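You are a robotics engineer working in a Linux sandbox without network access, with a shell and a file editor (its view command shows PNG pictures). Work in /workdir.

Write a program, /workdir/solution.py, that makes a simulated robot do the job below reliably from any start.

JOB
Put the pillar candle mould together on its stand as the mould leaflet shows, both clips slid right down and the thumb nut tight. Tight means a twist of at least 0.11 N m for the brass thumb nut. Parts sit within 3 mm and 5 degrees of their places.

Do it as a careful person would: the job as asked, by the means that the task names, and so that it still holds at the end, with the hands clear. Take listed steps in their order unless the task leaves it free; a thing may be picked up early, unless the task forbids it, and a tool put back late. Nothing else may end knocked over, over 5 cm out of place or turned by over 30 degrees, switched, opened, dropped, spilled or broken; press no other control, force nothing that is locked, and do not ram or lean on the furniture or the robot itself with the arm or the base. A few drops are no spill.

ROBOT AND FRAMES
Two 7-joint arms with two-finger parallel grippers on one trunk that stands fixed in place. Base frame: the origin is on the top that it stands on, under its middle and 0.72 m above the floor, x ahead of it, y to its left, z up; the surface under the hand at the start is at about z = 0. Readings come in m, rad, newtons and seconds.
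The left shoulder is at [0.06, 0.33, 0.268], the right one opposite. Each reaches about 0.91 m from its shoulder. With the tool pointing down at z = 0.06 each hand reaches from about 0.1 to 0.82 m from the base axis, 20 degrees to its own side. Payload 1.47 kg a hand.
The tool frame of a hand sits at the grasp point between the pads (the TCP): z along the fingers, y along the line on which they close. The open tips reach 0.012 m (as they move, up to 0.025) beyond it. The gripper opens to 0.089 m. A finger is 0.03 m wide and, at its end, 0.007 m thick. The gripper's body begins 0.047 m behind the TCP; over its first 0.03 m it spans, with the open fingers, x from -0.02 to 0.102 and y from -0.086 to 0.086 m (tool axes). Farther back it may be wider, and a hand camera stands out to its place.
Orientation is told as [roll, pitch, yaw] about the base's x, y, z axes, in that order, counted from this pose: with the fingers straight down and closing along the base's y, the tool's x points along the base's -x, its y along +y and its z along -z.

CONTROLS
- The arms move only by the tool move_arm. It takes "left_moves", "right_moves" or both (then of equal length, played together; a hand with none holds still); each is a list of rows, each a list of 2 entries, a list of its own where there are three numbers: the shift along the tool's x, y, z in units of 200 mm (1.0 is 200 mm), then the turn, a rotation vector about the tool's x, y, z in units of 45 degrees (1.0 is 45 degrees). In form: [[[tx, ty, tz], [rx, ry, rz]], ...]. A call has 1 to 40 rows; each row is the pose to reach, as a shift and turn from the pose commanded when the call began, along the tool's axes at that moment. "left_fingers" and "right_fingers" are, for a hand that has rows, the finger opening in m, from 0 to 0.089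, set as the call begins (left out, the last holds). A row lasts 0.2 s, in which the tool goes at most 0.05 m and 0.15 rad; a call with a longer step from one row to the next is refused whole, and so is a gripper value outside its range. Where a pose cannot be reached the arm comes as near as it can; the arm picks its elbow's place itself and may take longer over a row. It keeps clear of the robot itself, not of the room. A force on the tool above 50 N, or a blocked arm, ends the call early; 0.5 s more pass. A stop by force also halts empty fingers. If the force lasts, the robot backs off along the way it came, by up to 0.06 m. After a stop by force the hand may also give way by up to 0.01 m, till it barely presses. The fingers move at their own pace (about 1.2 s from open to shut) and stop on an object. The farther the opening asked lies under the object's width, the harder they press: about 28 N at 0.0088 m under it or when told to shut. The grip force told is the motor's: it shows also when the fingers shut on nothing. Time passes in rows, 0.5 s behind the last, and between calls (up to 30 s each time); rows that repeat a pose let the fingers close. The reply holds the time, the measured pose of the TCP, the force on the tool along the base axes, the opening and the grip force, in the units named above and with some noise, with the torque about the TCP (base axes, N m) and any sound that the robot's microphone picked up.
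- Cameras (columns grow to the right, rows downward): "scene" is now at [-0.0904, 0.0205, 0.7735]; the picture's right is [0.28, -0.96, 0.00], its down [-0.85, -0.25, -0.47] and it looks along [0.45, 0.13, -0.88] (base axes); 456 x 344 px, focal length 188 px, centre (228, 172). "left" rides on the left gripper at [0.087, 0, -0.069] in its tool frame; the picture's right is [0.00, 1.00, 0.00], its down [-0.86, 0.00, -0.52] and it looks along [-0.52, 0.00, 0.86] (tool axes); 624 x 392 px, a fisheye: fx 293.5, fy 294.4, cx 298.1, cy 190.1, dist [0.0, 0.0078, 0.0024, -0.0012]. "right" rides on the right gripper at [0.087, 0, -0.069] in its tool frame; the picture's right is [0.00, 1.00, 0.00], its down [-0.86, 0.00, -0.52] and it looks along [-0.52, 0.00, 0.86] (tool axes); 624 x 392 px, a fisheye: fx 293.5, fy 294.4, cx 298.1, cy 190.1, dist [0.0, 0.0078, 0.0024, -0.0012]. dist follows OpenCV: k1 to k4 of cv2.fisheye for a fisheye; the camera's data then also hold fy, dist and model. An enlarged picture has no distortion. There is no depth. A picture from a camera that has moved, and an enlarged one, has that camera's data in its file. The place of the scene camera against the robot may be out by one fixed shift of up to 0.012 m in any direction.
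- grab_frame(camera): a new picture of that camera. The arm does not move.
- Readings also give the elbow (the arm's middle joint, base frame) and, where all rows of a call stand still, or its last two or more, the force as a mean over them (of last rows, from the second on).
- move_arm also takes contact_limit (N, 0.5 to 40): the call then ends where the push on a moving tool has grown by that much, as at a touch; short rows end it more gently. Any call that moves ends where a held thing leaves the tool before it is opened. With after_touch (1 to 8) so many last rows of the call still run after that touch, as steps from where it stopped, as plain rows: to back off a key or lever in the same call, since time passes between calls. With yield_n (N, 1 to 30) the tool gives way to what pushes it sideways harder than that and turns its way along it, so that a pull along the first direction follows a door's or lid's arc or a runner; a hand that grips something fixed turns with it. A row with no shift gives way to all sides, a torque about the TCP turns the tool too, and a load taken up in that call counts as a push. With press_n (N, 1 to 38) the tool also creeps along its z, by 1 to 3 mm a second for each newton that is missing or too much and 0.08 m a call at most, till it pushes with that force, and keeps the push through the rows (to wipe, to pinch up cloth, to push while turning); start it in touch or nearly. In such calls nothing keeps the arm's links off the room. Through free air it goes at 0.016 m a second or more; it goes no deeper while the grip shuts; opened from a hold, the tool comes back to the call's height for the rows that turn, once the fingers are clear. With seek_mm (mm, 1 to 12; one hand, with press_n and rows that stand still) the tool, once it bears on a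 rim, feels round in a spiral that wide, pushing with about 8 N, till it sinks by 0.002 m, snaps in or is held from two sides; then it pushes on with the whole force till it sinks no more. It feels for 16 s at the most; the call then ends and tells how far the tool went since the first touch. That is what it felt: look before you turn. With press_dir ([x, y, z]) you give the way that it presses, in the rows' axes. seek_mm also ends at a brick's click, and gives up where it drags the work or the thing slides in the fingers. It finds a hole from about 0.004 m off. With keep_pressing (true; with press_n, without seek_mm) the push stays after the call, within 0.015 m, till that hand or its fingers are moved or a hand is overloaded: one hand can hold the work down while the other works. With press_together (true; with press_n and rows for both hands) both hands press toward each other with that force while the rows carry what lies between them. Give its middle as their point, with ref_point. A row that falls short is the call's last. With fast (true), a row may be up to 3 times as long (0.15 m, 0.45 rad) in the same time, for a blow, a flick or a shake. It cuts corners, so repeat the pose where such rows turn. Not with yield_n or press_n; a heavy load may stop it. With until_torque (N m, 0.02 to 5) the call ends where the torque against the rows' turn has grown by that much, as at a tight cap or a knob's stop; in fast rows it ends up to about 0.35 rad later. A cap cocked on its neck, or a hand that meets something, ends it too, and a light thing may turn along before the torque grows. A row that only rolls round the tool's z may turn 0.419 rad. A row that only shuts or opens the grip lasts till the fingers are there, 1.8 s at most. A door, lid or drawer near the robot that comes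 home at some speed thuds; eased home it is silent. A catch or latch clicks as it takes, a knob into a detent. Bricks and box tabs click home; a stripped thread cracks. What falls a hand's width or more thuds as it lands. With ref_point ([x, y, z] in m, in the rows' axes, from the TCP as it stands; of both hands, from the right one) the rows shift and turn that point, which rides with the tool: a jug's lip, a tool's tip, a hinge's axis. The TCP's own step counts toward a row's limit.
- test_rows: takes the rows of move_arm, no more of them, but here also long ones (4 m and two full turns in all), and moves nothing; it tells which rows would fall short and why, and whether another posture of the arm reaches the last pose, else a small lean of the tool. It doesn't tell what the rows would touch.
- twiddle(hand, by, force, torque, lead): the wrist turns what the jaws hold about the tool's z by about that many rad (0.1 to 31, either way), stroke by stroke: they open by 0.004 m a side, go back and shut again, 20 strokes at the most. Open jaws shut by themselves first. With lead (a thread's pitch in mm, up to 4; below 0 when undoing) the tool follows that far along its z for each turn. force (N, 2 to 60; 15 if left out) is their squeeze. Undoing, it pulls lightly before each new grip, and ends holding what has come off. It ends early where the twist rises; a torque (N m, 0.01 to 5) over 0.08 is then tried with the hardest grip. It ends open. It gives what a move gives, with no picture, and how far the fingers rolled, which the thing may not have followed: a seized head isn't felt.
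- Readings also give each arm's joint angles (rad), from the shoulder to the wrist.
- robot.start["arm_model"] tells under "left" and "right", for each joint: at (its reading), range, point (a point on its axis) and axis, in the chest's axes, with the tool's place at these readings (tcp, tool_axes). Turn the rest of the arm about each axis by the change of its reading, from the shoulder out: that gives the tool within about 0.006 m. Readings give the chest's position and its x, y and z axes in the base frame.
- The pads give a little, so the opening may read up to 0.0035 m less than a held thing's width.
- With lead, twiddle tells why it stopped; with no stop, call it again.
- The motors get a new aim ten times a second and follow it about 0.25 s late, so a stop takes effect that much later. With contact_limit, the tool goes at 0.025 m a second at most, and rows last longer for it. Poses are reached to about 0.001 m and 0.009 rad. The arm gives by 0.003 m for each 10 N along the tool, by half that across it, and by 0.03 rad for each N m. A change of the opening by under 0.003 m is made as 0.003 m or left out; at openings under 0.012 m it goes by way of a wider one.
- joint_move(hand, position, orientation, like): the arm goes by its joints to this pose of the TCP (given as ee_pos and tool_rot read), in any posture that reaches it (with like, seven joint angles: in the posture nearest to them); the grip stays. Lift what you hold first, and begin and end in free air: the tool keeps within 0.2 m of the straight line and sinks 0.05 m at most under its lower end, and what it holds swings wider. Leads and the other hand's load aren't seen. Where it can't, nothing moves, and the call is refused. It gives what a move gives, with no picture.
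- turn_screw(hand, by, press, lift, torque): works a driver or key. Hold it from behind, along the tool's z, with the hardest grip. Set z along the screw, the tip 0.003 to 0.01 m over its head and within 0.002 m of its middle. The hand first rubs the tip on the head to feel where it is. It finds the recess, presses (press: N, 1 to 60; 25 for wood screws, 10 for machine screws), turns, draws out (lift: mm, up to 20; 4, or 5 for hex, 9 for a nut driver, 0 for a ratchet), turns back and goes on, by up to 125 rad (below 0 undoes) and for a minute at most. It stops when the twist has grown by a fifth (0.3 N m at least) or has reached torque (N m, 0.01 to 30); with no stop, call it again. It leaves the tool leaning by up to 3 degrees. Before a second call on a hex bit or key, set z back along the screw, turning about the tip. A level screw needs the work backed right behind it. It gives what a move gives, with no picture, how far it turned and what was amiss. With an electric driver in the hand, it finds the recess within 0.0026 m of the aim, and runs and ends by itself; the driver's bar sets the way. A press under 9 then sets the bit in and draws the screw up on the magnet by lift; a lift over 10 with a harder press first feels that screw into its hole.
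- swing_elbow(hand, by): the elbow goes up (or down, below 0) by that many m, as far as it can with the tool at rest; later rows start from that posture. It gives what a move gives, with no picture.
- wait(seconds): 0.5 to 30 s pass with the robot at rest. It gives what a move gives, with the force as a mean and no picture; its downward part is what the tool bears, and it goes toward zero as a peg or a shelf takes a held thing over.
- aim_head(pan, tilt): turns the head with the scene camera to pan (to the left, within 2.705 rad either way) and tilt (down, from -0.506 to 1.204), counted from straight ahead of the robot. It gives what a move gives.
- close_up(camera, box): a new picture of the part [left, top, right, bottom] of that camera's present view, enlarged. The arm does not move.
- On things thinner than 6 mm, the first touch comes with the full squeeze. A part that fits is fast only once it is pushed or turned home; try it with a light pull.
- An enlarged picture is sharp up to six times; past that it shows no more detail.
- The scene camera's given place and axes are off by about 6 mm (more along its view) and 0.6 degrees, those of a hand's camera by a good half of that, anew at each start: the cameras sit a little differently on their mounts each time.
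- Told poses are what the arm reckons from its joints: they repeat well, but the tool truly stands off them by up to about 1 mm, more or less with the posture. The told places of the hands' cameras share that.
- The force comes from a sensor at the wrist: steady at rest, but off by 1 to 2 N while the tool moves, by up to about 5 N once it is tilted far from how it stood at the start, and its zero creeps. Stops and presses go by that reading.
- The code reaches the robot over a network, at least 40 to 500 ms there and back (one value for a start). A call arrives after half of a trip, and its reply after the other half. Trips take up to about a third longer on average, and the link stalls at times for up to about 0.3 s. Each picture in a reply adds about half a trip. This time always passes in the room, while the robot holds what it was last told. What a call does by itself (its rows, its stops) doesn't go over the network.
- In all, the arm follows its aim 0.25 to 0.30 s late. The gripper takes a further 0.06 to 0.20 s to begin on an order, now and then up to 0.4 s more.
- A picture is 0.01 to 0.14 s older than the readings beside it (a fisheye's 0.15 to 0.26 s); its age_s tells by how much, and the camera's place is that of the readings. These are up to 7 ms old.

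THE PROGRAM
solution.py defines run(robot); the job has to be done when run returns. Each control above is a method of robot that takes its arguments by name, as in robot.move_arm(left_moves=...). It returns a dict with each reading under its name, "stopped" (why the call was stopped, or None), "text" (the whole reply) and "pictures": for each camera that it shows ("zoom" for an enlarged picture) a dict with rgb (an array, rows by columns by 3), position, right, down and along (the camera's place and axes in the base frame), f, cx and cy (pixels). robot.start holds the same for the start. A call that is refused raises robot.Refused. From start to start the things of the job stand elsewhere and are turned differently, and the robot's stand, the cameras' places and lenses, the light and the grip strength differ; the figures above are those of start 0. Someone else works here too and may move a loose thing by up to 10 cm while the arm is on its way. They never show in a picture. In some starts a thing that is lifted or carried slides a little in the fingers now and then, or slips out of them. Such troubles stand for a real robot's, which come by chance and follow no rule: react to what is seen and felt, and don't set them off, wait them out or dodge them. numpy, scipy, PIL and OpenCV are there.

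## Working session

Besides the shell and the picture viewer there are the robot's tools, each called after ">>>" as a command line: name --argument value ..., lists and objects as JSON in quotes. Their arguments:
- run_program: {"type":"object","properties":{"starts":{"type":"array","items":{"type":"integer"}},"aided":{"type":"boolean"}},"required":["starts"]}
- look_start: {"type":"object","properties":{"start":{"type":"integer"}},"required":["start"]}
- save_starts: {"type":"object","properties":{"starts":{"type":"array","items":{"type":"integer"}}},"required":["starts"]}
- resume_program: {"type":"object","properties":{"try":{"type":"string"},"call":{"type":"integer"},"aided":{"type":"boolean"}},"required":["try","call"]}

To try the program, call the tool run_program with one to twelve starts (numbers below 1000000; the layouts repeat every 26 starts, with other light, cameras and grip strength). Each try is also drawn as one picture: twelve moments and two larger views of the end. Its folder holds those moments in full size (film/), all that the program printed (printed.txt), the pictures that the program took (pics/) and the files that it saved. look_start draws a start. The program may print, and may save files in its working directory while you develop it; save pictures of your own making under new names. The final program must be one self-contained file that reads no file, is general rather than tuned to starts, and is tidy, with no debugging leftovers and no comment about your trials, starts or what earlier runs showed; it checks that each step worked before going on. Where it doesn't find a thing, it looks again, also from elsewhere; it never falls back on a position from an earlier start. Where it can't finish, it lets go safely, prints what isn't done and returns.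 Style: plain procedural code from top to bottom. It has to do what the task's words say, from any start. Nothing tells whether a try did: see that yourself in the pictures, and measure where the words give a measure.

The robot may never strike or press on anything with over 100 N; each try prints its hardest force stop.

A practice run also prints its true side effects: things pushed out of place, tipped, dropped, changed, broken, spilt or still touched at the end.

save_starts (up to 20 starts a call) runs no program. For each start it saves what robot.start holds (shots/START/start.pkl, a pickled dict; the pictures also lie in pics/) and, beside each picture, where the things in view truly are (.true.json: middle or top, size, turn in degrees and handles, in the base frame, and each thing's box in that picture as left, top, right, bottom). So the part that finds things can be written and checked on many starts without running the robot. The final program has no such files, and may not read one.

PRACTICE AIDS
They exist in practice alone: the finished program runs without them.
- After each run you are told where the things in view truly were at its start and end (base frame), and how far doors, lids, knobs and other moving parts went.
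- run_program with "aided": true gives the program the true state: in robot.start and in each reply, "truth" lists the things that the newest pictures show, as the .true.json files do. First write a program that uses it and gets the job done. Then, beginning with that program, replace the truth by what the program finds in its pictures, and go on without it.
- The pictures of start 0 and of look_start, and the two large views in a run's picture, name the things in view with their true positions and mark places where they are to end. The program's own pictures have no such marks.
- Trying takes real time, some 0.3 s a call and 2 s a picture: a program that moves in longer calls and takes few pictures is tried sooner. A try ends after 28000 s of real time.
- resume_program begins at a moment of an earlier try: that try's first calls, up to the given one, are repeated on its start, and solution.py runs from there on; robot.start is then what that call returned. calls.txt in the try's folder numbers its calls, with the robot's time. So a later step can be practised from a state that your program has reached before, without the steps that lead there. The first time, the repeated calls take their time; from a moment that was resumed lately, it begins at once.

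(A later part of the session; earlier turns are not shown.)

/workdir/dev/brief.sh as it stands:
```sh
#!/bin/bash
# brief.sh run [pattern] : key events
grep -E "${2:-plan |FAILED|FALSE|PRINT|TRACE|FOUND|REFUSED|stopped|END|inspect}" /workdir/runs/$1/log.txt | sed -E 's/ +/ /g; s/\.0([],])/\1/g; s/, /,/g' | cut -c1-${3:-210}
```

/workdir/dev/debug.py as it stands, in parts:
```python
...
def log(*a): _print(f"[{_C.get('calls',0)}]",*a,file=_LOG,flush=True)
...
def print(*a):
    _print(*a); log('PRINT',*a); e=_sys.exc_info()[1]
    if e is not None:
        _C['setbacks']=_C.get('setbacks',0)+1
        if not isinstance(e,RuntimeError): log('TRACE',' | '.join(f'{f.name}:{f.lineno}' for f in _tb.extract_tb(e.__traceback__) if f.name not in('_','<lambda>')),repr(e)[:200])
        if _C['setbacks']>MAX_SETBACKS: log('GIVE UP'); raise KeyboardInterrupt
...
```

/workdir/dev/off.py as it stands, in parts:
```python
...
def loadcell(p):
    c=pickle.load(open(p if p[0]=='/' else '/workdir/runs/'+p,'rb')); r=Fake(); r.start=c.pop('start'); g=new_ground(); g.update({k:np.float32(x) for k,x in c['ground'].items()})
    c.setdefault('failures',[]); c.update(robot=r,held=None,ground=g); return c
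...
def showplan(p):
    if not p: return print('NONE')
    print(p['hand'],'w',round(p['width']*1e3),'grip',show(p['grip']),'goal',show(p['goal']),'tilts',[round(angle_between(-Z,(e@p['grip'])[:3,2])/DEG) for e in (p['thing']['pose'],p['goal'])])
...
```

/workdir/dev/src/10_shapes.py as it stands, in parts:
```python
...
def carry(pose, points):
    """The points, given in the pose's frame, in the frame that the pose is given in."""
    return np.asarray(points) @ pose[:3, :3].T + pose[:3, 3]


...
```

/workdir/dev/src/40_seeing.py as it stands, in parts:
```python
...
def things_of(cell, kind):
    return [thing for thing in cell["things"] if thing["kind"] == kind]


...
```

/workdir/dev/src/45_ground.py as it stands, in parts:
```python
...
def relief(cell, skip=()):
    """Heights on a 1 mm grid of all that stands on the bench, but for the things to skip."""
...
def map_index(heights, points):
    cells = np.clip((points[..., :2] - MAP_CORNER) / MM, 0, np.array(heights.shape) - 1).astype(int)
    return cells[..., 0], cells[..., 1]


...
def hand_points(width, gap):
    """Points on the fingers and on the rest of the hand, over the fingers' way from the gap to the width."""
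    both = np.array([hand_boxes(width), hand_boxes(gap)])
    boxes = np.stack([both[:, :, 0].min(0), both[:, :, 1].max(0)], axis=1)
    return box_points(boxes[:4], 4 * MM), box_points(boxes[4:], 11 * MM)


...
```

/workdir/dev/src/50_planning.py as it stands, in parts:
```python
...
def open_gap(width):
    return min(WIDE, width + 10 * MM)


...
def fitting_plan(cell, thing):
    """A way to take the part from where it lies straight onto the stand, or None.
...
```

>>> run_program --starts '[1,2,3,7,15,17,21,22]'

```text
start 1: the program ran to its end; ended at 823 s after 321 calls; force stops 0; side effects: none; picture: runs/025_start1/film.png
truly, at the start (base frame, m): red rubber seal middle [0.251, 0.248, 0.012], turned 75.0 degrees; mould half middle [0.177, 0.417, 0.046], turned -140.0 degrees; blue mould clip middle [0.26, -0.2, 0.041], turned -90.0 degrees; mould half middle [0.245, 0.372, 0.046], turned -88.0 degrees; blue mould clip middle [0.26, -0.135, 0.041], turned -90.0 degrees; yellow pouring collar middle [0.137, 0.224, 0.017], turned 115.0 degrees; centring bar middle [0.179, -0.14, 0.011], turned 103.0 degrees; brass thumb nut middle [0.135, -0.259, 0.012], turned 176.0 degrees; mould leaflet middle [0.515, -0.227, 0.133], turned -88.0 degrees; mould clip board middle [0.21, -0.2, 0.012], turned -90.0 degrees; mould stand middle [0.185, 0.01, 0.066], turned -90.0 degrees; mould shell board middle [0.212, 0.323, 0.003], turned -88.0 degrees
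truly, at the end (base frame, m): red rubber seal middle [0.185, 0.01, 0.02], turned 17.0 degrees; mould half middle [0.171, 0.01, 0.054], turned 89.0 degrees; blue mould clip middle [0.185, 0.049, 0.057], turned 90.0 degrees; mould half middle [0.199, 0.01, 0.054], turned -90.0 degrees; blue mould clip middle [0.184, -0.028, 0.057], turned -90.0 degrees; yellow pouring collar middle [0.185, 0.01, 0.099], turned 88.0 degrees; centring bar middle [0.185, 0.01, 0.117], turned 90.0 degrees; brass thumb nut middle [0.185, 0.01, 0.128], turned -175.0 degrees; drilled craft stick middle [0.27, 0.548, 0.015], turned -90.0 degrees; mould shell board middle [0.212, 0.323, 0.003], turned -88.0 degrees; drilled craft stick middle [0.27, 0.596, 0.015], turned -90.0 degrees; mould leaflet middle [0.515, -0.227, 0.133], turned -88.0 degrees; sticky-footed wick middle [0.15, 0.551, 0.037], turned 0.0 degrees; stick board middle [0.27, 0.62, 0.007], turned -90.0 degrees; drilled craft stick middle [0.27, 0.644, 0.015], turned -90.0 degrees; sticky-footed wick middle [0.15, 0.597, 0.037], turned 0.0 degrees
The mould is assembled and the nut is tight.

start 2: the program ran to its end; ended at 1478 s after 631 calls; force stops 0; side effects: none; picture: runs/025_start2/film.png
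truly, at the start (base frame, m): red rubber seal middle [0.225, 0.317, 0.012], turned -175.0 degrees; mould half middle [0.193, 0.442, 0.015], turned 179.0 degrees; blue mould clip middle [0.311, -0.236, 0.041], turned -87.0 degrees; mould half middle [0.154, 0.185, 0.017], turned -55.0 degrees; blue mould clip middle [0.308, -0.171, 0.041], turned -87.0 degrees; yellow pouring collar middle [0.334, 0.245, 0.019], turned 55.0 degrees; centring bar middle [0.218, -0.278, 0.011], turned -53.0 degrees; brass thumb nut middle [0.196, -0.368, 0.006], turned 62.0 degrees; mould leaflet middle [0.532, -0.31, 0.133], turned -86.0 degrees; mould stand middle [0.235, -0.04, 0.066], turned -90.0 degrees; mould clip board middle [0.261, -0.238, 0.012], turned -87.0 degrees; mould shell board middle [0.266, 0.295, 0.003], turned -87.0 degrees
truly, at the end (base frame, m): red rubber seal middle [0.235, -0.04, 0.02], turned 124.0 degrees; mould half middle [0.222, -0.041, 0.054], turned 90.0 degrees; blue mould clip middle [0.236, -0.003, 0.057], turned 90.0 degrees; mould half middle [0.249, -0.041, 0.054], turned -90.0 degrees; blue mould clip middle [0.236, -0.079, 0.057], turned -90.0 degrees; yellow pouring collar middle [0.235, -0.04, 0.099], turned 19.0 degrees; centring bar middle [0.235, -0.04, 0.117], turned -90.0 degrees; brass thumb nut middle [0.235, -0.04, 0.128], turned 157.0 degrees; drilled craft stick middle [0.32, 0.498, 0.015], turned -90.0 degrees; sticky-footed wick middle [0.2, 0.501, 0.037], turned 0.0 degrees; drilled craft stick middle [0.32, 0.546, 0.015], turned -90.0 degrees; mould leaflet middle [0.532, -0.31, 0.133], turned -86.0 degrees; sticky-footed wick middle [0.2, 0.547, 0.037], turned 0.0 degrees; mould shell board middle [0.266, 0.295, 0.003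], turned -87.0 degrees; stick board middle [0.32, 0.57, 0.007], turned -90.0 degrees; drilled craft stick middle [0.32, 0.594, 0.015], turned -90.0 degrees
Setback: the half did not come up with the hand.
Setback: the fingers missed the half.
Setback: the half is not between the fingers.
solution.py:1673: UserWarning: Gimbal lock detected. Setting third angle to zero since it is not possible to uniquely determine all angles.
  g=globals()[name]; globals()[name]=lambda *a,**k: f(g,*a,**k)
Setback: a part slipped out of the fingers on the way.
The mould is assembled and the nut is tight.

start 3: the program ran to its end; ended at 759 s after 301 calls; force stops 0; side effects: none; picture: runs/025_start3/film.png
truly, at the start (base frame, m): red rubber seal middle [0.321, 0.21, 0.012], turned -172.0 degrees; mould half middle [0.219, 0.358, 0.046], turned -92.0 degrees; blue mould clip middle [0.305, -0.276, 0.041], turned -100.0 degrees; mould half middle [0.293, 0.373, 0.046], turned 59.0 degrees; blue mould clip middle [0.316, -0.212, 0.041], turned -100.0 degrees; yellow pouring collar middle [0.171, 0.211, 0.016], turned -16.0 degrees; centring bar middle [0.303, -0.354, 0.011], turned -172.0 degrees; brass thumb nut middle [0.164, -0.341, 0.012], turned 159.0 degrees; mould leaflet middle [0.543, -0.354, 0.133], turned -89.0 degrees; mould clip board middle [0.255, -0.268, 0.012], turned -100.0 degrees; mould stand middle [0.235, -0.04, 0.066], turned -90.0 degrees
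truly, at the end (base frame, m): red rubber seal middle [0.235, -0.04, 0.02], turned 146.0 degrees; mould half middle [0.249, -0.04, 0.054], turned -90.0 degrees; blue mould clip middle [0.235, -0.001, 0.057], turned 90.0 degrees; mould half middle [0.221, -0.04, 0.054], turned 90.0 degrees; blue mould clip middle [0.234, -0.078, 0.057], turned -90.0 degrees; yellow pouring collar middle [0.235, -0.041, 0.099], turned -62.0 degrees; centring bar middle [0.235, -0.04, 0.117], turned -90.0 degrees; brass thumb nut middle [0.235, -0.04, 0.128], turned -159.0 degrees; drilled craft stick middle [0.32, 0.498, 0.015], turned -90.0 degrees; sticky-footed wick middle [0.2, 0.501, 0.037], turned 0.0 degrees; drilled craft stick middle [0.32, 0.546, 0.015], turned -90.0 degrees; mould leaflet middle [0.543, -0.354, 0.133], turned -89.0 degrees; mould shell board middle [0.263, 0.308, 0.003], turned -92.0 degrees; sticky-footed wick middle [0.2, 0.547, 0.037], turned 0.0 degrees; stick board middle [0.32, 0.57, 0.007], turned -90.0 degrees; drilled craft stick middle [0.32, 0.594, 0.015], turned -90.0 degrees
The mould is assembled and the nut is tight.

start 7: the program ran to its end; ended at 816 s after 319 calls; force stops 0; side effects: none; picture: runs/025_start7/film.png
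truly, at the start (base frame, m): red rubber seal middle [0.275, -0.184, 0.012], turned 173.0 degrees; mould half middle [0.121, 0.004, 0.046], turned 69.0 degrees; blue mould clip middle [0.25, -0.635, 0.041], turned -80.0 degrees; mould half middle [0.262, -0.048, 0.046], turned 0.0 degrees; blue mould clip middle [0.239, -0.571, 0.041], turned -80.0 degrees; yellow pouring collar middle [0.14, -0.093, 0.019], turned -126.0 degrees; centring bar middle [0.124, -0.684, 0.011], turned -58.0 degrees; brass thumb nut middle [0.18, -0.703, 0.012], turned 10.0 degrees; mould clip board middle [0.201, -0.643, 0.012], turned -80.0 degrees; mould shell board middle [0.197, -0.084, 0.003], turned -95.0 degrees; drilled craft stick middle [0.27, 0.148, 0.015], turned -90.0 degrees; drilled craft stick middle [0.27, 0.196, 0.015], turned -90.0 degrees; stick board middle [0.27, 0.22, 0.007], turned -90.0 degrees; sticky-footed wick middle [0.15, 0.151, 0.037], turned 0.0 degrees; drilled craft stick middle [0.27, 0.244, 0.015], turned -90.0 degrees; sticky-footed wick middle [0.15, 0.197, 0.037], turned 0.0 degrees
truly, at the end (base frame, m): red rubber seal middle [0.186, -0.39, 0.02], turned 125.0 degrees; mould half middle [0.2, -0.39, 0.054], turned -90.0 degrees; blue mould clip middle [0.186, -0.351, 0.057], turned 90.0 degrees; mould half middle [0.171, -0.39, 0.054], turned 89.0 degrees; blue mould clip middle [0.185, -0.428, 0.057], turned -89.0 degrees; yellow pouring collar middle [0.186, -0.39, 0.099], turned -148.0 degrees; centring bar middle [0.185, -0.39, 0.117], turned -90.0 degrees; brass thumb nut middle [0.185, -0.39, 0.128], turned 46.0 degrees; drilled craft stick middle [0.27, 0.292, 0.015], turned -90.0 degrees; mould stand middle [0.185, -0.39, 0.066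], turned -90.0 degrees; pouring board middle [0.2, 0.5, 0.009], turned -90.0 degrees; drilled craft stick middle [0.27, 0.244, 0.015], turned -90.0 degrees; sticky-footed wick middle [0.15, 0.289, 0.037], turned 0.0 degrees; stick board middle [0.27, 0.22, 0.007], turned -90.0 degrees; drilled craft stick middle [0.27, 0.196, 0.015], turned -90.0 degrees; sticky-footed wick middle [0.15, 0.243, 0.037], turned 0.0 degrees
The mould is assembled and the nut is tight.

start 15: the program ran to its end; ended at 1711 s after 890 calls; force stops 0; side effects: none; picture: runs/025_start15/film.png
truly, at the start (base frame, m): red rubber seal middle [0.298, 0.165, 0.01], turned -150.0 degrees; mould half middle [0.148, 0.425, 0.014], turned -127.0 degrees; blue mould clip middle [0.309, -0.255, 0.041], turned -86.0 degrees; mould half middle [0.227, 0.242, 0.046], turned 174.0 degrees; blue mould clip middle [0.304, -0.19, 0.041], turned -86.0 degrees; yellow pouring collar middle [0.329, 0.242, 0.019], turned -90.0 degrees; centring bar middle [0.335, -0.369, 0.008], turned 5.0 degrees; brass thumb nut middle [0.218, -0.362, 0.012], turned -75.0 degrees; mould leaflet middle [0.537, -0.274, 0.133], turned -86.0 degrees; mould stand middle [0.235, -0.04, 0.066], turned -90.0 degrees; mould clip board middle [0.259, -0.258, 0.012], turned -86.0 degrees; mould shell board middle [0.26, 0.285, 0.003], turned -90.0 degrees
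truly, at the end (base frame, m): mould half middle [0.222, -0.04, 0.054], turned 89.0 degrees; blue mould clip middle [0.236, -0.002, 0.057], turned 90.0 degrees; mould half middle [0.249, -0.041, 0.054], turned -90.0 degrees; blue mould clip middle [0.235, -0.078, 0.057], turned -90.0 degrees; yellow pouring collar middle [0.235, -0.041, 0.1], turned -129.0 degrees; centring bar middle [0.476, 0.179, 0.008], turned -166.0 degrees; brass thumb nut middle [0.218, -0.362, 0.012], turned -75.0 degrees; mould shell board middle [0.26, 0.285, 0.003], turned -90.0 degrees; mould stand middle [0.235, -0.04, 0.066], turned -90.0 degrees; drilled craft stick middle [0.32, 0.498, 0.015], turned -90.0 degrees; mould leaflet middle [0.537, -0.274, 0.133], turned -86.0 degrees; mould clip board middle [0.259, -0.258, 0.012], turned -86.0 degrees; drilled craft stick middle [0.32, 0.546, 0.015], turned -90.0 degrees; sticky-footed wick middle [0.2, 0.501, 0.037], turned 0.0 degrees; stick board middle [0.32, 0.57, 0.007], turned -90.0 degrees; drilled craft stick middle [0.32, 0.594, 0.015], turned -90.0 degrees
Setback: there is no way to grip the half.
Setback: a part slipped out of the fingers on the way.
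solution.py:1673: UserWarning: Gimbal lock detected. Setting third angle to zero since it is not possible to uniquely determine all angles.
  g=globals()[name]; globals()[name]=lambda *a,**k: f(g,*a,**k)
Setback: a part slipped out of the fingers on the way.
Setback: a part slipped out of the fingers on the way.
Setback: the bar did not stay where it was put.
Setback: the bar is no longer where it was.

start 17: the program ran to its end; ended at 922 s after 349 calls; force stops 0; side effects: none; picture: runs/025_start17/film.png
truly, at the start (base frame, m): red rubber seal middle [0.296, -0.204, 0.012], turned 165.0 degrees; mould half middle [0.192, -0.05, 0.046], turned -125.0 degrees; blue mould clip middle [0.293, -0.643, 0.041], turned -81.0 degrees; mould half middle [0.316, -0.062, 0.046], turned 171.0 degrees; blue mould clip middle [0.282, -0.578, 0.041], turned -81.0 degrees; yellow pouring collar middle [0.172, -0.225, 0.016], turned -56.0 degrees; centring bar middle [0.225, -0.61, 0.011], turned 179.0 degrees; brass thumb nut middle [0.184, -0.755, 0.012], turned 50.0 degrees; drilled craft stick middle [0.32, 0.098, 0.015], turned -90.0 degrees; drilled craft stick middle [0.32, 0.146, 0.015], turned -90.0 degrees; mould shell board middle [0.266, -0.13, 0.003], turned -92.0 degrees; stick board middle [0.32, 0.17, 0.007], turned -90.0 degrees; drilled craft stick middle [0.32, 0.194, 0.015], turned -90.0 degrees; sticky-footed wick middle [0.2, 0.101, 0.037], turned 0.0 degrees; drilled craft stick middle [0.32, 0.242, 0.015], turned -90.0 degrees; sticky-footed wick middle [0.2, 0.147, 0.037], turned 0.0 degrees
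truly, at the end (base frame, m): red rubber seal middle [0.235, -0.44, 0.02], turned 102.0 degrees; mould half middle [0.249, -0.441, 0.054], turned -90.0 degrees; blue mould clip middle [0.236, -0.403, 0.057], turned 90.0 degrees; mould half middle [0.222, -0.441, 0.054], turned 90.0 degrees; blue mould clip middle [0.235, -0.479, 0.057], turned -90.0 degrees; yellow pouring collar middle [0.235, -0.441, 0.099], turned -120.0 degrees; centring bar middle [0.235, -0.44, 0.117], turned 90.0 degrees; brass thumb nut middle [0.235, -0.44, 0.128], turned 71.0 degrees; pouring board middle [0.25, 0.45, 0.009], turned -90.0 degrees; mould stand middle [0.235, -0.44, 0.066], turned -90.0 degrees; drilled craft stick middle [0.32, 0.242, 0.015], turned -90.0 degrees; sticky-footed wick middle [0.2, 0.239, 0.037], turned 0.0 degrees; drilled craft stick middle [0.32, 0.194, 0.015], turned -90.0 degrees; mould clip board middle [0.244, -0.651, 0.012], turned -81.0 degrees; sticky-footed wick middle [0.2, 0.193, 0.037], turned 0.0 degrees; stick board middle [0.32, 0.17, 0.007], turned -90.0 degrees
Setback: the half did not come up with the hand.
Setback: the half did not come up with the hand.
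The mould is assembled and the nut is tight.

start 21: the program ran to its end; ended at 986 s after 399 calls; force stops 0; side effects: none; picture: runs/025_start21/film.png
truly, at the start (base frame, m): red rubber seal middle [0.278, 0.25, 0.012], turned 97.0 degrees; mould half middle [0.2, 0.368, 0.046], turned -164.0 degrees; blue mould clip middle [0.296, -0.243, 0.041], turned -83.0 degrees; mould half middle [0.372, 0.362, 0.014], turned 100.0 degrees; blue mould clip middle [0.288, -0.178, 0.041], turned -83.0 degrees; yellow pouring collar middle [0.173, 0.198, 0.017], turned 145.0 degrees; centring bar middle [0.328, -0.18, 0.009], turned 93.0 degrees; brass thumb nut middle [0.198, -0.34, 0.012], turned -174.0 degrees; mould leaflet middle [0.472, -0.279, 0.133], turned -92.0 degrees; mould clip board middle [0.246, -0.249, 0.012], turned -83.0 degrees; mould stand middle [0.235, -0.04, 0.066], turned -90.0 degrees; mould shell board middle [0.255, 0.278, 0.003], turned -81.0 degrees
truly, at the end (base frame, m): red rubber seal middle [0.235, -0.04, 0.02], turned 41.0 degrees; mould half middle [0.248, -0.04, 0.054], turned -90.0 degrees; blue mould clip middle [0.234, -0.002, 0.057], turned 90.0 degrees; mould half middle [0.221, -0.04, 0.054], turned 90.0 degrees; blue mould clip middle [0.234, -0.078, 0.057], turned -90.0 degrees; yellow pouring collar middle [0.235, -0.04, 0.099], turned 116.0 degrees; centring bar middle [0.235, -0.04, 0.117], turned 90.0 degrees; brass thumb nut middle [0.235, -0.04, 0.128], turned -136.0 degrees; drilled craft stick middle [0.32, 0.498, 0.015], turned -90.0 degrees; mould leaflet middle [0.473, -0.279, 0.133], turned -93.0 degrees; sticky-footed wick middle [0.2, 0.501, 0.037], turned 0.0 degrees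; drilled craft stick middle [0.32, 0.546, 0.015], turned -90.0 degrees; sticky-footed wick middle [0.2, 0.547, 0.037], turned 0.0 degrees; stick board middle [0.32, 0.57, 0.007], turned -90.0 degrees; drilled craft stick middle [0.32, 0.594, 0.015], turned -90.0 degrees; mould shell board middle [0.255, 0.278, 0.003], turned -81.0 degrees
Setback: the seal is not between the fingers.
Setback: the half did not come up with the hand.
The mould is assembled and the nut is tight.

start 22: the program ran to its end; ended at 824 s after 316 calls; force stops 0; side effects: none; picture: runs/025_start22/film.png
truly, at the start (base frame, m): red rubber seal middle [0.231, 0.3, 0.012], turned -103.0 degrees; mould half middle [0.346, 0.236, 0.014], turned 99.0 degrees; blue mould clip middle [0.26, -0.2, 0.041], turned -90.0 degrees; mould half middle [0.162, 0.406, 0.046], turned 114.0 degrees; blue mould clip middle [0.26, -0.135, 0.041], turned -90.0 degrees; yellow pouring collar middle [0.112, 0.23, 0.016], turned -114.0 degrees; centring bar middle [0.262, -0.245, 0.011], turned -178.0 degrees; brass thumb nut middle [0.164, -0.259, 0.012], turned 101.0 degrees; mould leaflet middle [0.51, -0.263, 0.133], turned -86.0 degrees; mould clip board middle [0.21, -0.2, 0.012], turned -90.0 degrees; mould stand middle [0.185, 0.01, 0.066], turned -90.0 degrees; mould shell board middle [0.21, 0.335, 0.003], turned -90.0 degrees
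truly, at the end (base frame, m): red rubber seal middle [0.185, 0.01, 0.02], turned -173.0 degrees; mould half middle [0.199, 0.009, 0.054], turned -90.0 degrees; blue mould clip middle [0.185, 0.047, 0.057], turned 90.0 degrees; mould half middle [0.171, 0.01, 0.054], turned 90.0 degrees; blue mould clip middle [0.185, -0.028, 0.057], turned -90.0 degrees; yellow pouring collar middle [0.185, 0.01, 0.099], turned -109.0 degrees; centring bar middle [0.185, 0.01, 0.117], turned 90.0 degrees; brass thumb nut middle [0.185, 0.01, 0.128], turned 106.0 degrees; drilled craft stick middle [0.27, 0.548, 0.015], turned -90.0 degrees; mould leaflet middle [0.51, -0.263, 0.133], turned -86.0 degrees; mould shell board middle [0.21, 0.335, 0.003], turned -90.0 degrees; drilled craft stick middle [0.27, 0.596, 0.015], turned -90.0 degrees; sticky-footed wick middle [0.15, 0.551, 0.037], turned 0.0 degrees; stick board middle [0.27, 0.62, 0.007], turned -90.0 degrees; drilled craft stick middle [0.27, 0.644, 0.015], turned -90.0 degrees; sticky-footed wick middle [0.15, 0.597, 0.037], turned 0.0 degrees
The mould is assembled and the nut is tight.
```

```bash
cd /workdir; dev/brief.sh 025_start15 'plan .*(half|bar)|FAILED|FALSE|PRINT|TRACE|REFUSED|END|inspect' 190 | grep -v "0.0s NONE" | cut -c1-175 | head -60
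```

```text
[106] fitting_plan half [229.2,254.7,6.9] [-0.2,-0,173.7] 43.8s left w 80 grip [0,6.5,68.5] [180,15,90] goal [235.7,-40.6,15.4] [-3,0,-90] tilts [15,18]
[130] shifting_plan half [180.5,397.7,1] [90.4,-0.4,-127] 3.9s NONE
[176] PRINT Setback: there is no way to grip the half.
[202] shifting_plan half [182.7,399.4,1.7] [90.2,-0,-126.7] 4.9s left w 80 grip [-6.7,34.4,40] [-90,0,-170] goal [83.5,661.5,-0.2] [90,0,-90] tilts [10,10]
[222] shifting_plan half [83.7,661.5,-0.6] [90.2,-0.5,-90] 4.3s left w 80 grip [0,33.4,40] [-90,0,180] goal [63.5,696.1,-0.2] [90,0,-30] tilts [1,0]
[240] shifting_plan half [63.4,696.2,-0.1] [89.9,-0.2,-29.9] 5.1s left w 80 grip [-0,22.3,67.2] [-180,60,90] goal [33.6,671.4,0] [0,0,-135] tilts [30,60]
[242] pick_up FALSE
[244] shifting_plan half [63.8,696.4,0.5] [90,3,-29.9] 6.4s left w 80 grip [-0.7,33.4,40] [-90,0,-175] goal [63.5,626.9,-0.2] [90,0,-150] tilts [2,5]
[262] shifting_plan half [64.4,627.9,-0.8] [90.1,-0.4,-149.8] 5.8s left w 80 grip [-0,23.6,52] [180,-60,-90] goal [29.9,785.1,0] [0,0,-105] tilts [30,60]
[280] fitting_plan half [29.9,785.3,-0.1] [-0.1,-0,-105] 4.0s left w 80 grip [0,13.9,83.5] [180,10,-90] goal [235.2,-40.6,15.4] [-3,0,90] tilts [10,7]
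[289] PRINT Setback: a part slipped out of the fingers on the way.
[319] shifting_plan half [73.7,784.4,27.7] [-89.3,0.4,-111.1] 8.3s left w 80 grip [0,-7.5,39.1] [0,85,90] goal [67.5,797.5,27.9] [-90,0,180] tilts [6,5]
[337] shifting_plan half [67.3,798.3,28] [-90.5,0.1,179.9] 9.1s left w 80 grip [0,-5.5,40] [-90,90,0] goal [102.1,777.5,27.9] [-90,0,120] tilts [0,0]
[355] shifting_plan half [101.9,778,27.9] [-90.5,0.1,119.9] 10.4s left w 80 grip [0,-7.5,39.1] [0,85,90] goal [32.9,777.5,27.9] [-90,0,-120] tilts [4,5]
[373] shifting_plan half [32.5,778.3,28.3] [-90.3,0.1,-120.1] 11.0s left w 80 grip [0,-3.1,33.5] [180,35,-90] goal [63.9,771.1,0] [0,0,-165] tilts [55,35]
[393] fitting_plan half [64.3,770.9,-0.4] [0.6,0.2,-165] 3.6s left w 80 grip [0,13.9,83.5] [180,10,-90] goal [235.2,-40.6,15.4] [-3,0,90] tilts [11,7]
[403] PRINT Setback: a part slipped out of the fingers on the way.
[430] shifting_plan half [450,145.6,2.9] [90.9,0.2,110.2] 5.1s left w 80 grip [-0,21.8,37.3] [180,-55,-90] goal [485.4,191.4,0] [0,0,135] tilts [36,55]
[451] fitting_plan half [486,191.2,0.1] [-0.1,0.1,135] 4.3s left w 80 grip [0,13.9,83.5] [180,10,-90] goal [235.2,-40.6,15.4] [-3,0,90] tilts [10,7]
[461] PRINT Setback: a part slipped out of the fingers on the way.
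[490] fitting_plan half [480.8,192.4,1.4] [-0,0.4,134.3] 3.5s left w 80 grip [0,13.9,83.5] [180,10,-90] goal [235.2,-40.6,15.4] [-3,0,90] tilts [10,7]
[591] shifting_plan bar [337.5,-383.5,1.9] [-91.7,0.3,4.8] 6.7s right w 76 grip [-0,-17.7,-8] [-90,90,0] goal [359.8,-469,8] [-90,0,60] tilts [2,0]
[594] pick_up FALSE
[596] inspect
[602] shifting_plan bar [334.1,-364,7.2] [90.3,-0.1,4.8] 4.5s right w 10 grip [-0,25.9,5] [90,-0,0] goal [358,-462.2,8] [90,0,-30] tilts [0,0]
[623] shifting_plan bar [358.8,-461.9,8.2] [90,-0.4,-30] 4.8s right w 10 grip [-0,24.4,5] [90,-0,0] goal [353,-462.2,8] [90,0,30] tilts [0,0]
[644] shifting_plan bar [353,-461.8,8.4] [90.1,-0.6,29.9] 4.0s right w 76 grip [-0,11.7,5] [90,-90,0] goal [350.5,-466.5,8] [90,0,90] tilts [1,0]
[665] shifting_plan bar [351,-467.2,8.1] [90,0,90.1] 4.2s right w 10 grip [0,24.4,5] [-90,0,180] goal [353,-470.8,8] [90,0,150] tilts [0,0]
[686] shifting_plan bar [353.1,-470.8,8.6] [90.1,0.5,150.2] 4.9s right w 10 grip [0,24.4,5] [-90,0,180] goal [358,-470.8,8] [90,0,-150] tilts [1,0]
[707] shifting_plan bar [358.8,-471.1,8.5] [90,0.5,-149.9] 4.1s right w 76 grip [-0,11.7,5] [90,90,0] goal [360.5,-466.5,8] [90,0,-90] tilts [0,0]
[728] shifting_plan bar [361,-466.2,7.6] [90,-0.1,-89.8] 3.3s right w 76 grip [-0,11.7,5] [90,90,0] goal [431,89,8] [90,0,-45] tilts [0,0]
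[748] shifting_plan bar [430.8,90,8.3] [90,-0.1,-45] 5.7s left w 10 grip [-0,24.4,5] [90,-0,0] goal [426.2,90.3,8] [90,0,15] tilts [0,0]
[768] shifting_plan bar [427,90.5,8.2] [90,-0.6,15] 4.7s left w 76 grip [-0,11.7,5] [90,-90,0] goal [422.7,86.8,8] [90,0,75] tilts [1,0]
[790] shifting_plan bar [422.5,86.4,7.1] [90,0,75.2] 5.3s left w 10 grip [-2.1,24.3,5] [-90,0,-175] goal [425,81.2,8] [90,0,150] tilts [5,5]
[810] shifting_plan bar [425.3,80.7,8] [90,0.6,149.7] 4.7s left w 10 grip [0,24.4,5] [-90,0,180] goal [430,81.2,8] [90,0,-150] tilts [1,0]
[830] shifting_plan bar [431,81.4,8.3] [90,0.6,-150] 3.1s left w 76 grip [-0,11.7,5] [90,90,0] goal [480.3,180.2,8] [90,0,-105] tilts [1,0]
[852] shifting_plan bar [480.3,180.4,7.3] [90,0,-104.8] 4.6s left w 76 grip [-0,11.7,5] [90,90,0] goal [476.8,176.7,8] [90,0,-165] tilts [0,0]
[867] m212 bar 0.90 d=15.9mm 1.5deg [477.8,176.5,23.4] [90,-0.2,-164.9] sure 523 FAILED
[867] PRINT Setback: the bar did not stay where it was put.
[888] shifting_plan bar [469.6,169.6,21.9] [89.4,-5,-165.6] 4.7s left w 76 grip [0,7.1,25.8] [180,-55,-90] goal [475.5,181.5,0] [0,0,150] tilts [35,55]
[890] m215 bar 0.99 d=16.5mm 5.0deg [469.6,169.6,21.9] [89.4,-5,-165.6] sure 524 FAILED
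[890] PRINT Setback: the bar is no longer where it was.
[890] END real=1905
```

```bash
cd /workdir && for r in 17 21 2; do echo "== $r"; grep -B8 -E "did not come up|missed the" runs/025_start$r/log.txt | grep -vE "unseen|pick_up|ADVANCE|collar|seal" | sed -E 's/ +/ /g; s/\.0([],])/\1/g; s/, /,/g' | cut -c1-230; done; echo == 15; grep -B4 "slipped out" runs/025_start15/log.txt | sed -E 's/ +/ /g; s/\.0([],])/\1/g; s/, /,/g' | cut -c1-230
```

```text
== 17
[89] fitting_plan half [318.6,-48.5,6.6] [-0.3,0,171.4] 33.0s right w 80 grip [0,1.1,81.3] [180,10,-90] goal [235.3,-440.3,15.4] [-3,0,90] tilts [10,7]
[90] move right [319,-49.3,136] err [0.7,0.6,-1.8] F [-0.2,0.2,0.6] open 0.0887 {} elbow 0.56
[91] m024 half 0.93 d=1.1mm 0.3deg [181.5,-41.1,6] [-0.1,0.1,-125.3] sure 108 
[92] m025 half 0.83 d=0.9mm 0.4deg [318,-47.8,6.5] [0.1,0,171.3] sure 89 
[95] m026 half 0.83 d=0.3mm 0.1deg [318.1,-47.7,6.2] [0.2,-0,171.3] sure 106 
[97] move right [318.2,-48.9,117.7] err [0.3,-0.2,-0] F [-0.1,0,0.2] open 0.0699 {} elbow 0.56 stopped in row 7 (right hand): the held thing left the tool; the commanded pose is now the measured one
[97] PRINT Setback: the half did not come up with the hand.
--
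[117] m033 nut 0.91 d=0.5mm 0.2deg [185.7,-752.9,8.8] [0.5,-0.3,2.2] 
[119] fitting_plan half [181.9,-40.7,7.8] [-0,0.1,-125.5] 10.4s right w 80 grip [0,1.1,81.3] [180,10,-90] goal [235.3,-440.3,15.4] [-3,0,90] tilts [10,7]
[121] m034 half 0.96 d=2.1mm 0.2deg [320.9,-38.6,5.6] [-0.2,0.1,170.8] sure 58 
[123] m036 half 0.81 d=1.7mm 0.2deg [181.4,-40.8,6.2] [0.1,0.2,-125.4] sure 164 
[126] m037 half 0.83 d=0.3mm 0.3deg [181.5,-40.9,6.1] [0.3,0,-125.5] sure 181 
[128] move right [182,-42.4,116.8] err [0.1,-0.9,-0.7] F [-0.1,-0.2,0.1] open 0.0699 {} elbow 0.56 stopped in row 7 (right hand): the held thing left the tool; the commanded pose is now the measured one
[128] PRINT Setback: the half did not come up with the hand.
== 21
[168] fitting_plan half [331.9,356.5,0.4] [90.6,0.3,99.9] 0.0s NONE
[169] shifting_plan half [331.9,356.5,0.4] [90.6,0.3,99.9] 5.9s left w 80 grip [-0,22.7,33.5] [180,-60,-90] goal [506.5,241.7,0] [0,0,150] tilts [31,60]
[171] m041 half 0.82 d=1.7mm 1.0deg [333.1,355.4,0] [89.6,-0.1,100] sure 194 
[174] m042 half 0.88 d=0.6mm 0.4deg [332.6,355.1,0.2] [90,-0.1,100.1] sure 255 
[176] move left [365.6,362.4,52.7] err [-0.4,1.3,-0.3] F [0.1,0.2,-0.9] open 0.0699 {} elbow 0.55 stopped in row 7 (left hand): the held thing left the tool; the commanded pose is now the measured one
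[176] PRINT Setback: the half did not come up with the hand.
== 2
[112] fitting_plan half [187.4,210.1,6.5] [95,-0.3,-54.5] 0.0s NONE
[112] fitting_plan half [192.4,402.6,-0.1] [88.1,0.1,179] 0.0s NONE
[113] shifting_plan half [187.4,210.1,6.5] [95,-0.3,-54.5] 13.7s left w 80 grip [-0,20.3,39.7] [180,-60,-90] goal [506.5,313.7,0] [0,0,150] tilts [35,60]
[116] m026 half 0.84 d=1.0mm 0.9deg [187.2,209.2,6.7] [94.2,0.2,-54.6] sure 140 
[119] m027 half 0.89 d=0.7mm 0.3deg [187.2,209.8,6.3] [94.4,0,-54.5] sure 202 
[121] move left [154.8,185.3,53.5] err [1,-0,-0.6] F [-0.5,0.4,0.2] open 0.0703 {} elbow 0.55 stopped in row 6 (left hand): the held thing left the tool; the commanded pose is now the measured one
[121] PRINT Setback: the half did not come up with the hand.
--
[148] m034 nut 0.88 d=3.0mm 1.0deg [198.1,-367.5,1.5] [-0.2,-0.6,3.9] 
[149] fitting_plan half [193.9,402.7,0.2] [87.6,0.3,178.7] 0.0s NONE
[149] fitting_plan half [192.4,221,3.3] [90.3,-4.8,-57.6] 0.0s NONE
[150] shifting_plan half [193.9,402.7,0.2] [87.6,0.3,178.7] 5.2s left w 80 grip [-0,17.9,43.3] [180,-85,-90] goal [436.9,387.1,-0.2] [90,0,105] tilts [3,5]
[152] m035 half 0.80 d=1.9mm 1.3deg [192.2,403.4,-0.6] [86.7,1.3,178.7] sure 130 
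[155] m036 half 0.82 d=1.2mm 1.3deg [191.9,402.3,-0.3] [87.5,0.2,178.8] sure 196 
[156] move left [192.3,445.7,24] err [-0.4,0.1,4.3] F [-3.8,0,14.7] open 0.0728 {} elbow 0.29
[156] PRINT Setback: the fingers missed the half.
== 15
[285] m057 half 0.84 d=0.7mm 0.3deg [30.9,785.7,-0.1] [0.5,0.2,-104.8] sure 726 
[288] m058 half held 0.86 d=0.9mm 0.3deg [30.6,785.5,28.9] [0.4,-0.1,-105] sure 726 
[288] fit_on
[289] move left [109.9,776.4,250.3] err [-369.4,372.1,14.8] F [-0.9,0.1,-0.1] open 0.07 {} elbow 0.56 heard: thud stopped in row 10 (left hand): the held thing left the tool; the commanded pose is now the measured one
[289] PRINT Setback: a part slipped out of the fingers on the way.
--
[398] m089 half 0.85 d=0.5mm 0.4deg [64.2,771.2,-0.2] [0.4,0.2,-165.1] sure 192 
[401] m090 half held 0.84 d=0.6mm 0.1deg [64.5,771.3,29.6] [0.3,0.2,-165.1] sure 192 
[401] fit_on
[403] move left [394.4,96.9,210] err [177.8,137.6,-17.4] F [-0.5,0.4,-0.3] open 0.07 {} elbow 0.57 heard: thud,thud stopped in row 14 (left hand): the held thing left the tool; the commanded pose is now the measured one
[403] PRINT Setback: a part slipped out of the fingers on the way.
--
[457] m105 half 0.85 d=0.7mm 0.3deg [485.8,190.4,-0.3] [0.5,0.2,135] sure 205 
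[460] m106 half held 0.85 d=0.4mm 0.2deg [485.7,191,29.3] [0.3,0.1,134.9] sure 205 
[460] fit_on
[461] move left [460.8,154.5,180.8] err [243.8,195.3,-46.1] F [-1.5,0,-0.3] open 0.07 {} elbow 0.56 stopped in row 5 (left hand): the held thing left the tool; the commanded pose is now the measured one
[461] PRINT Setback: a part slipped out of the fingers on the way.
```

```bash
cd /workdir && for r in runs/01[6-9]_* runs/02[0-25]_*; do [ -f $r/log.txt ] && awk -v r=$r 'BEGIN{s=""} /_plan/{k=substr($3,1,2)} /pick_up$/{s=s" "k} /held thing left/{match($0,/in row [0-9]+/); s=s"!"substr($0,RSTART+7,RLENGTH-7)} /held 0/{match($0,/d=[0-9.]+/); d=substr($0,RSTART+2,RLENGTH-2); if(d+0>3) s=s"~"d} /not between the f/{s=s"(m)"} END{print r, s}' $r/log.txt; done | sed 's/runs.//; s/_start/_/'
```

```text
016_16  se ha ha cl cl co ba nu
017_0  se!7 se ha ha cl cl co ba nu
017_18  ha ha~3.7 se se ha ha!5 ha~3.5
017_5  se ha~3.1 ha ha ha cl cl co ba nu!6 nu
017_7  se se~3.1 ha ha ha ha ha ha ha ha ha ha ha
018_1  se ha ha
018_14  se ha
018_15  se se!16 se se~3.6 se~3.7 se se
018_17 
018_2  se se se se se se
018_21  se!19 se ha~5.1 ha ha~3.4 cl cl co
018_22  se ha ha ha cl cl cl cl cl cl cl co ba(m)
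018_7  se se
019_7 ~3.2
020_7 
021_7 
022_1  se ha ha ha cl~31.1!11 cl cl cl cl co ba nu~3.2 nu
022_14  ha se ha ha ha ha cl cl co ba nu
022_15  se ha
022_17  se ha ha ha cl cl cl co
022_2  se
022_7  se ha ha ha cl cl cl cl cl cl cl cl cl cl cl
025_1  se ha ha ha cl cl co ba nu
025_15  se ha ha ha ha ha ha ha!10 ha ha ha ha ha!14 ha ha!5 ha cl cl co ba ba ba ba ba ba ba ba ba ba ba ba ba ba ba
025_17  se ha!7 ha!7 ha ha cl cl co ba nu
025_2  se ha!6 ha!3 ha(m) ha ha ha ha ha ha ha ha ha ha ha ha!11 ha ha cl cl co ba nu
025_21  se(m) se ha ha!7 ha ha~3.3 cl cl co ba nu
025_22  se ha ha ha cl cl co ba nu
025_3  se ha ha cl cl co ba nu
025_7  se ha ha ha cl cl co ba nu
```

```bash
cd /workdir && grep -nE "plan (clip|bar|nut)" -A7 runs/025_start21/log.txt | grep -E "plan|move" | sed -E 's/ +/ /g; s/\.0([],])/\1/g; s/, /,/g' | cut -c1-200; ls runs/025_start21 | grep cell | tr '\n' ' '; cd dev; cat > /tmp/t.py <<'E'
exec(open('/workdir/dev/off.py').read())
import re
n=[int(m[1]) for l in open('/workdir/runs/025_start21/log.txt') if (m:=re.match(r'\[(\d+)\] ADVANCE bar',l))][0]
c=loadcell(f'025_start21/cell{n}.pkl'); t=things_of(c,'bar')[0]; h=relief(c)
print([(x,round(float(h[map_index(h,np.array([x/1e3,-.18]))])*1e3)) for x in range(360,520,8)])
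p=fitting_plan(c,t); showplan(p); q=carry(t['pose']@p['grip'],np.vstack(hand_points(p['width'],open_gap(p['width']))))
d=q[:,2]-1.98*(q[:,0]-.376); print(q[d.argmin()]*1e3,d.min())
E
python3 /tmp/t.py
```

```text
149:[257] fitting_plan clip [287.1,-176.7,9.4] [-0,-0.1,-82.5] 12.5s right w 19 grip [11.2,0,60.1] [-180,-5,-180] goal [234.5,-77.7,22.1] [0,0,-90] tilts [5,5]
151-[258] move right [286.1,-188,126.5] err [-2.5,-0.3,0.2] F [-0.2,0,0] open 0.0284 {} elbow 0.54
169:[283] fitting_plan clip [295.6,-242.3,5.7] [-0,0,-82.9] 5.4s right w 19 grip [13.4,0,59] [180,10,0] goal [234.5,-2.1,22.1] [0,0,90] tilts [10,10]
171-[284] move right [295.3,-255.9,127.7] err [-2,-0.3,0.3] F [-0.7,-0.1,0] open 0.0284 {} elbow 0.52
201:[334] fitting_plan bar [326.1,-180,4.8] [24.2,2.1,92.5] 6.3s right w 76 grip [0,-0.7,24.9] [180,-25,-90] goal [234.5,-39.9,112.1] [0,0,90] tilts [2,25]
216:[358] fitting_plan nut [198.5,-340.2,7.2] [-0.1,0.2,2.8] 5.5s right w 26 grip [-0.8,0,30.1] [180,20,0] goal [234.5,-39.9,126.1] [0,0,60] tilts [20,20]
cell123.pkl cell133.pkl cell143.pkl cell168.pkl cell182.pkl cell222.pkl cell255.pkl cell281.pkl cell308.pkl cell332.pkl cell356.pkl cell379.pkl cell64.pkl cell75.pkl [(360, 0), (368, 0), (376, 0), (384, 74), (392, 74), (400, 74), (408, 74), (416, 74), (424, 82), (432, 74), (440, 74), (448, 74), (456, 78), (464, 86), (472, 100), (480, 113), (488, 123), (496, 6), (504, 149), (512, 159)]
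right w 76 grip [0.0, -0.7, 24.9] [180.0, -25.0, -90.0] goal [234.5, -39.9, 112.1] [0.0, 0.0, 90.0] tilts [2, 25]
[ 448.29 -185.48   95.18] -0.0479480137014576
```

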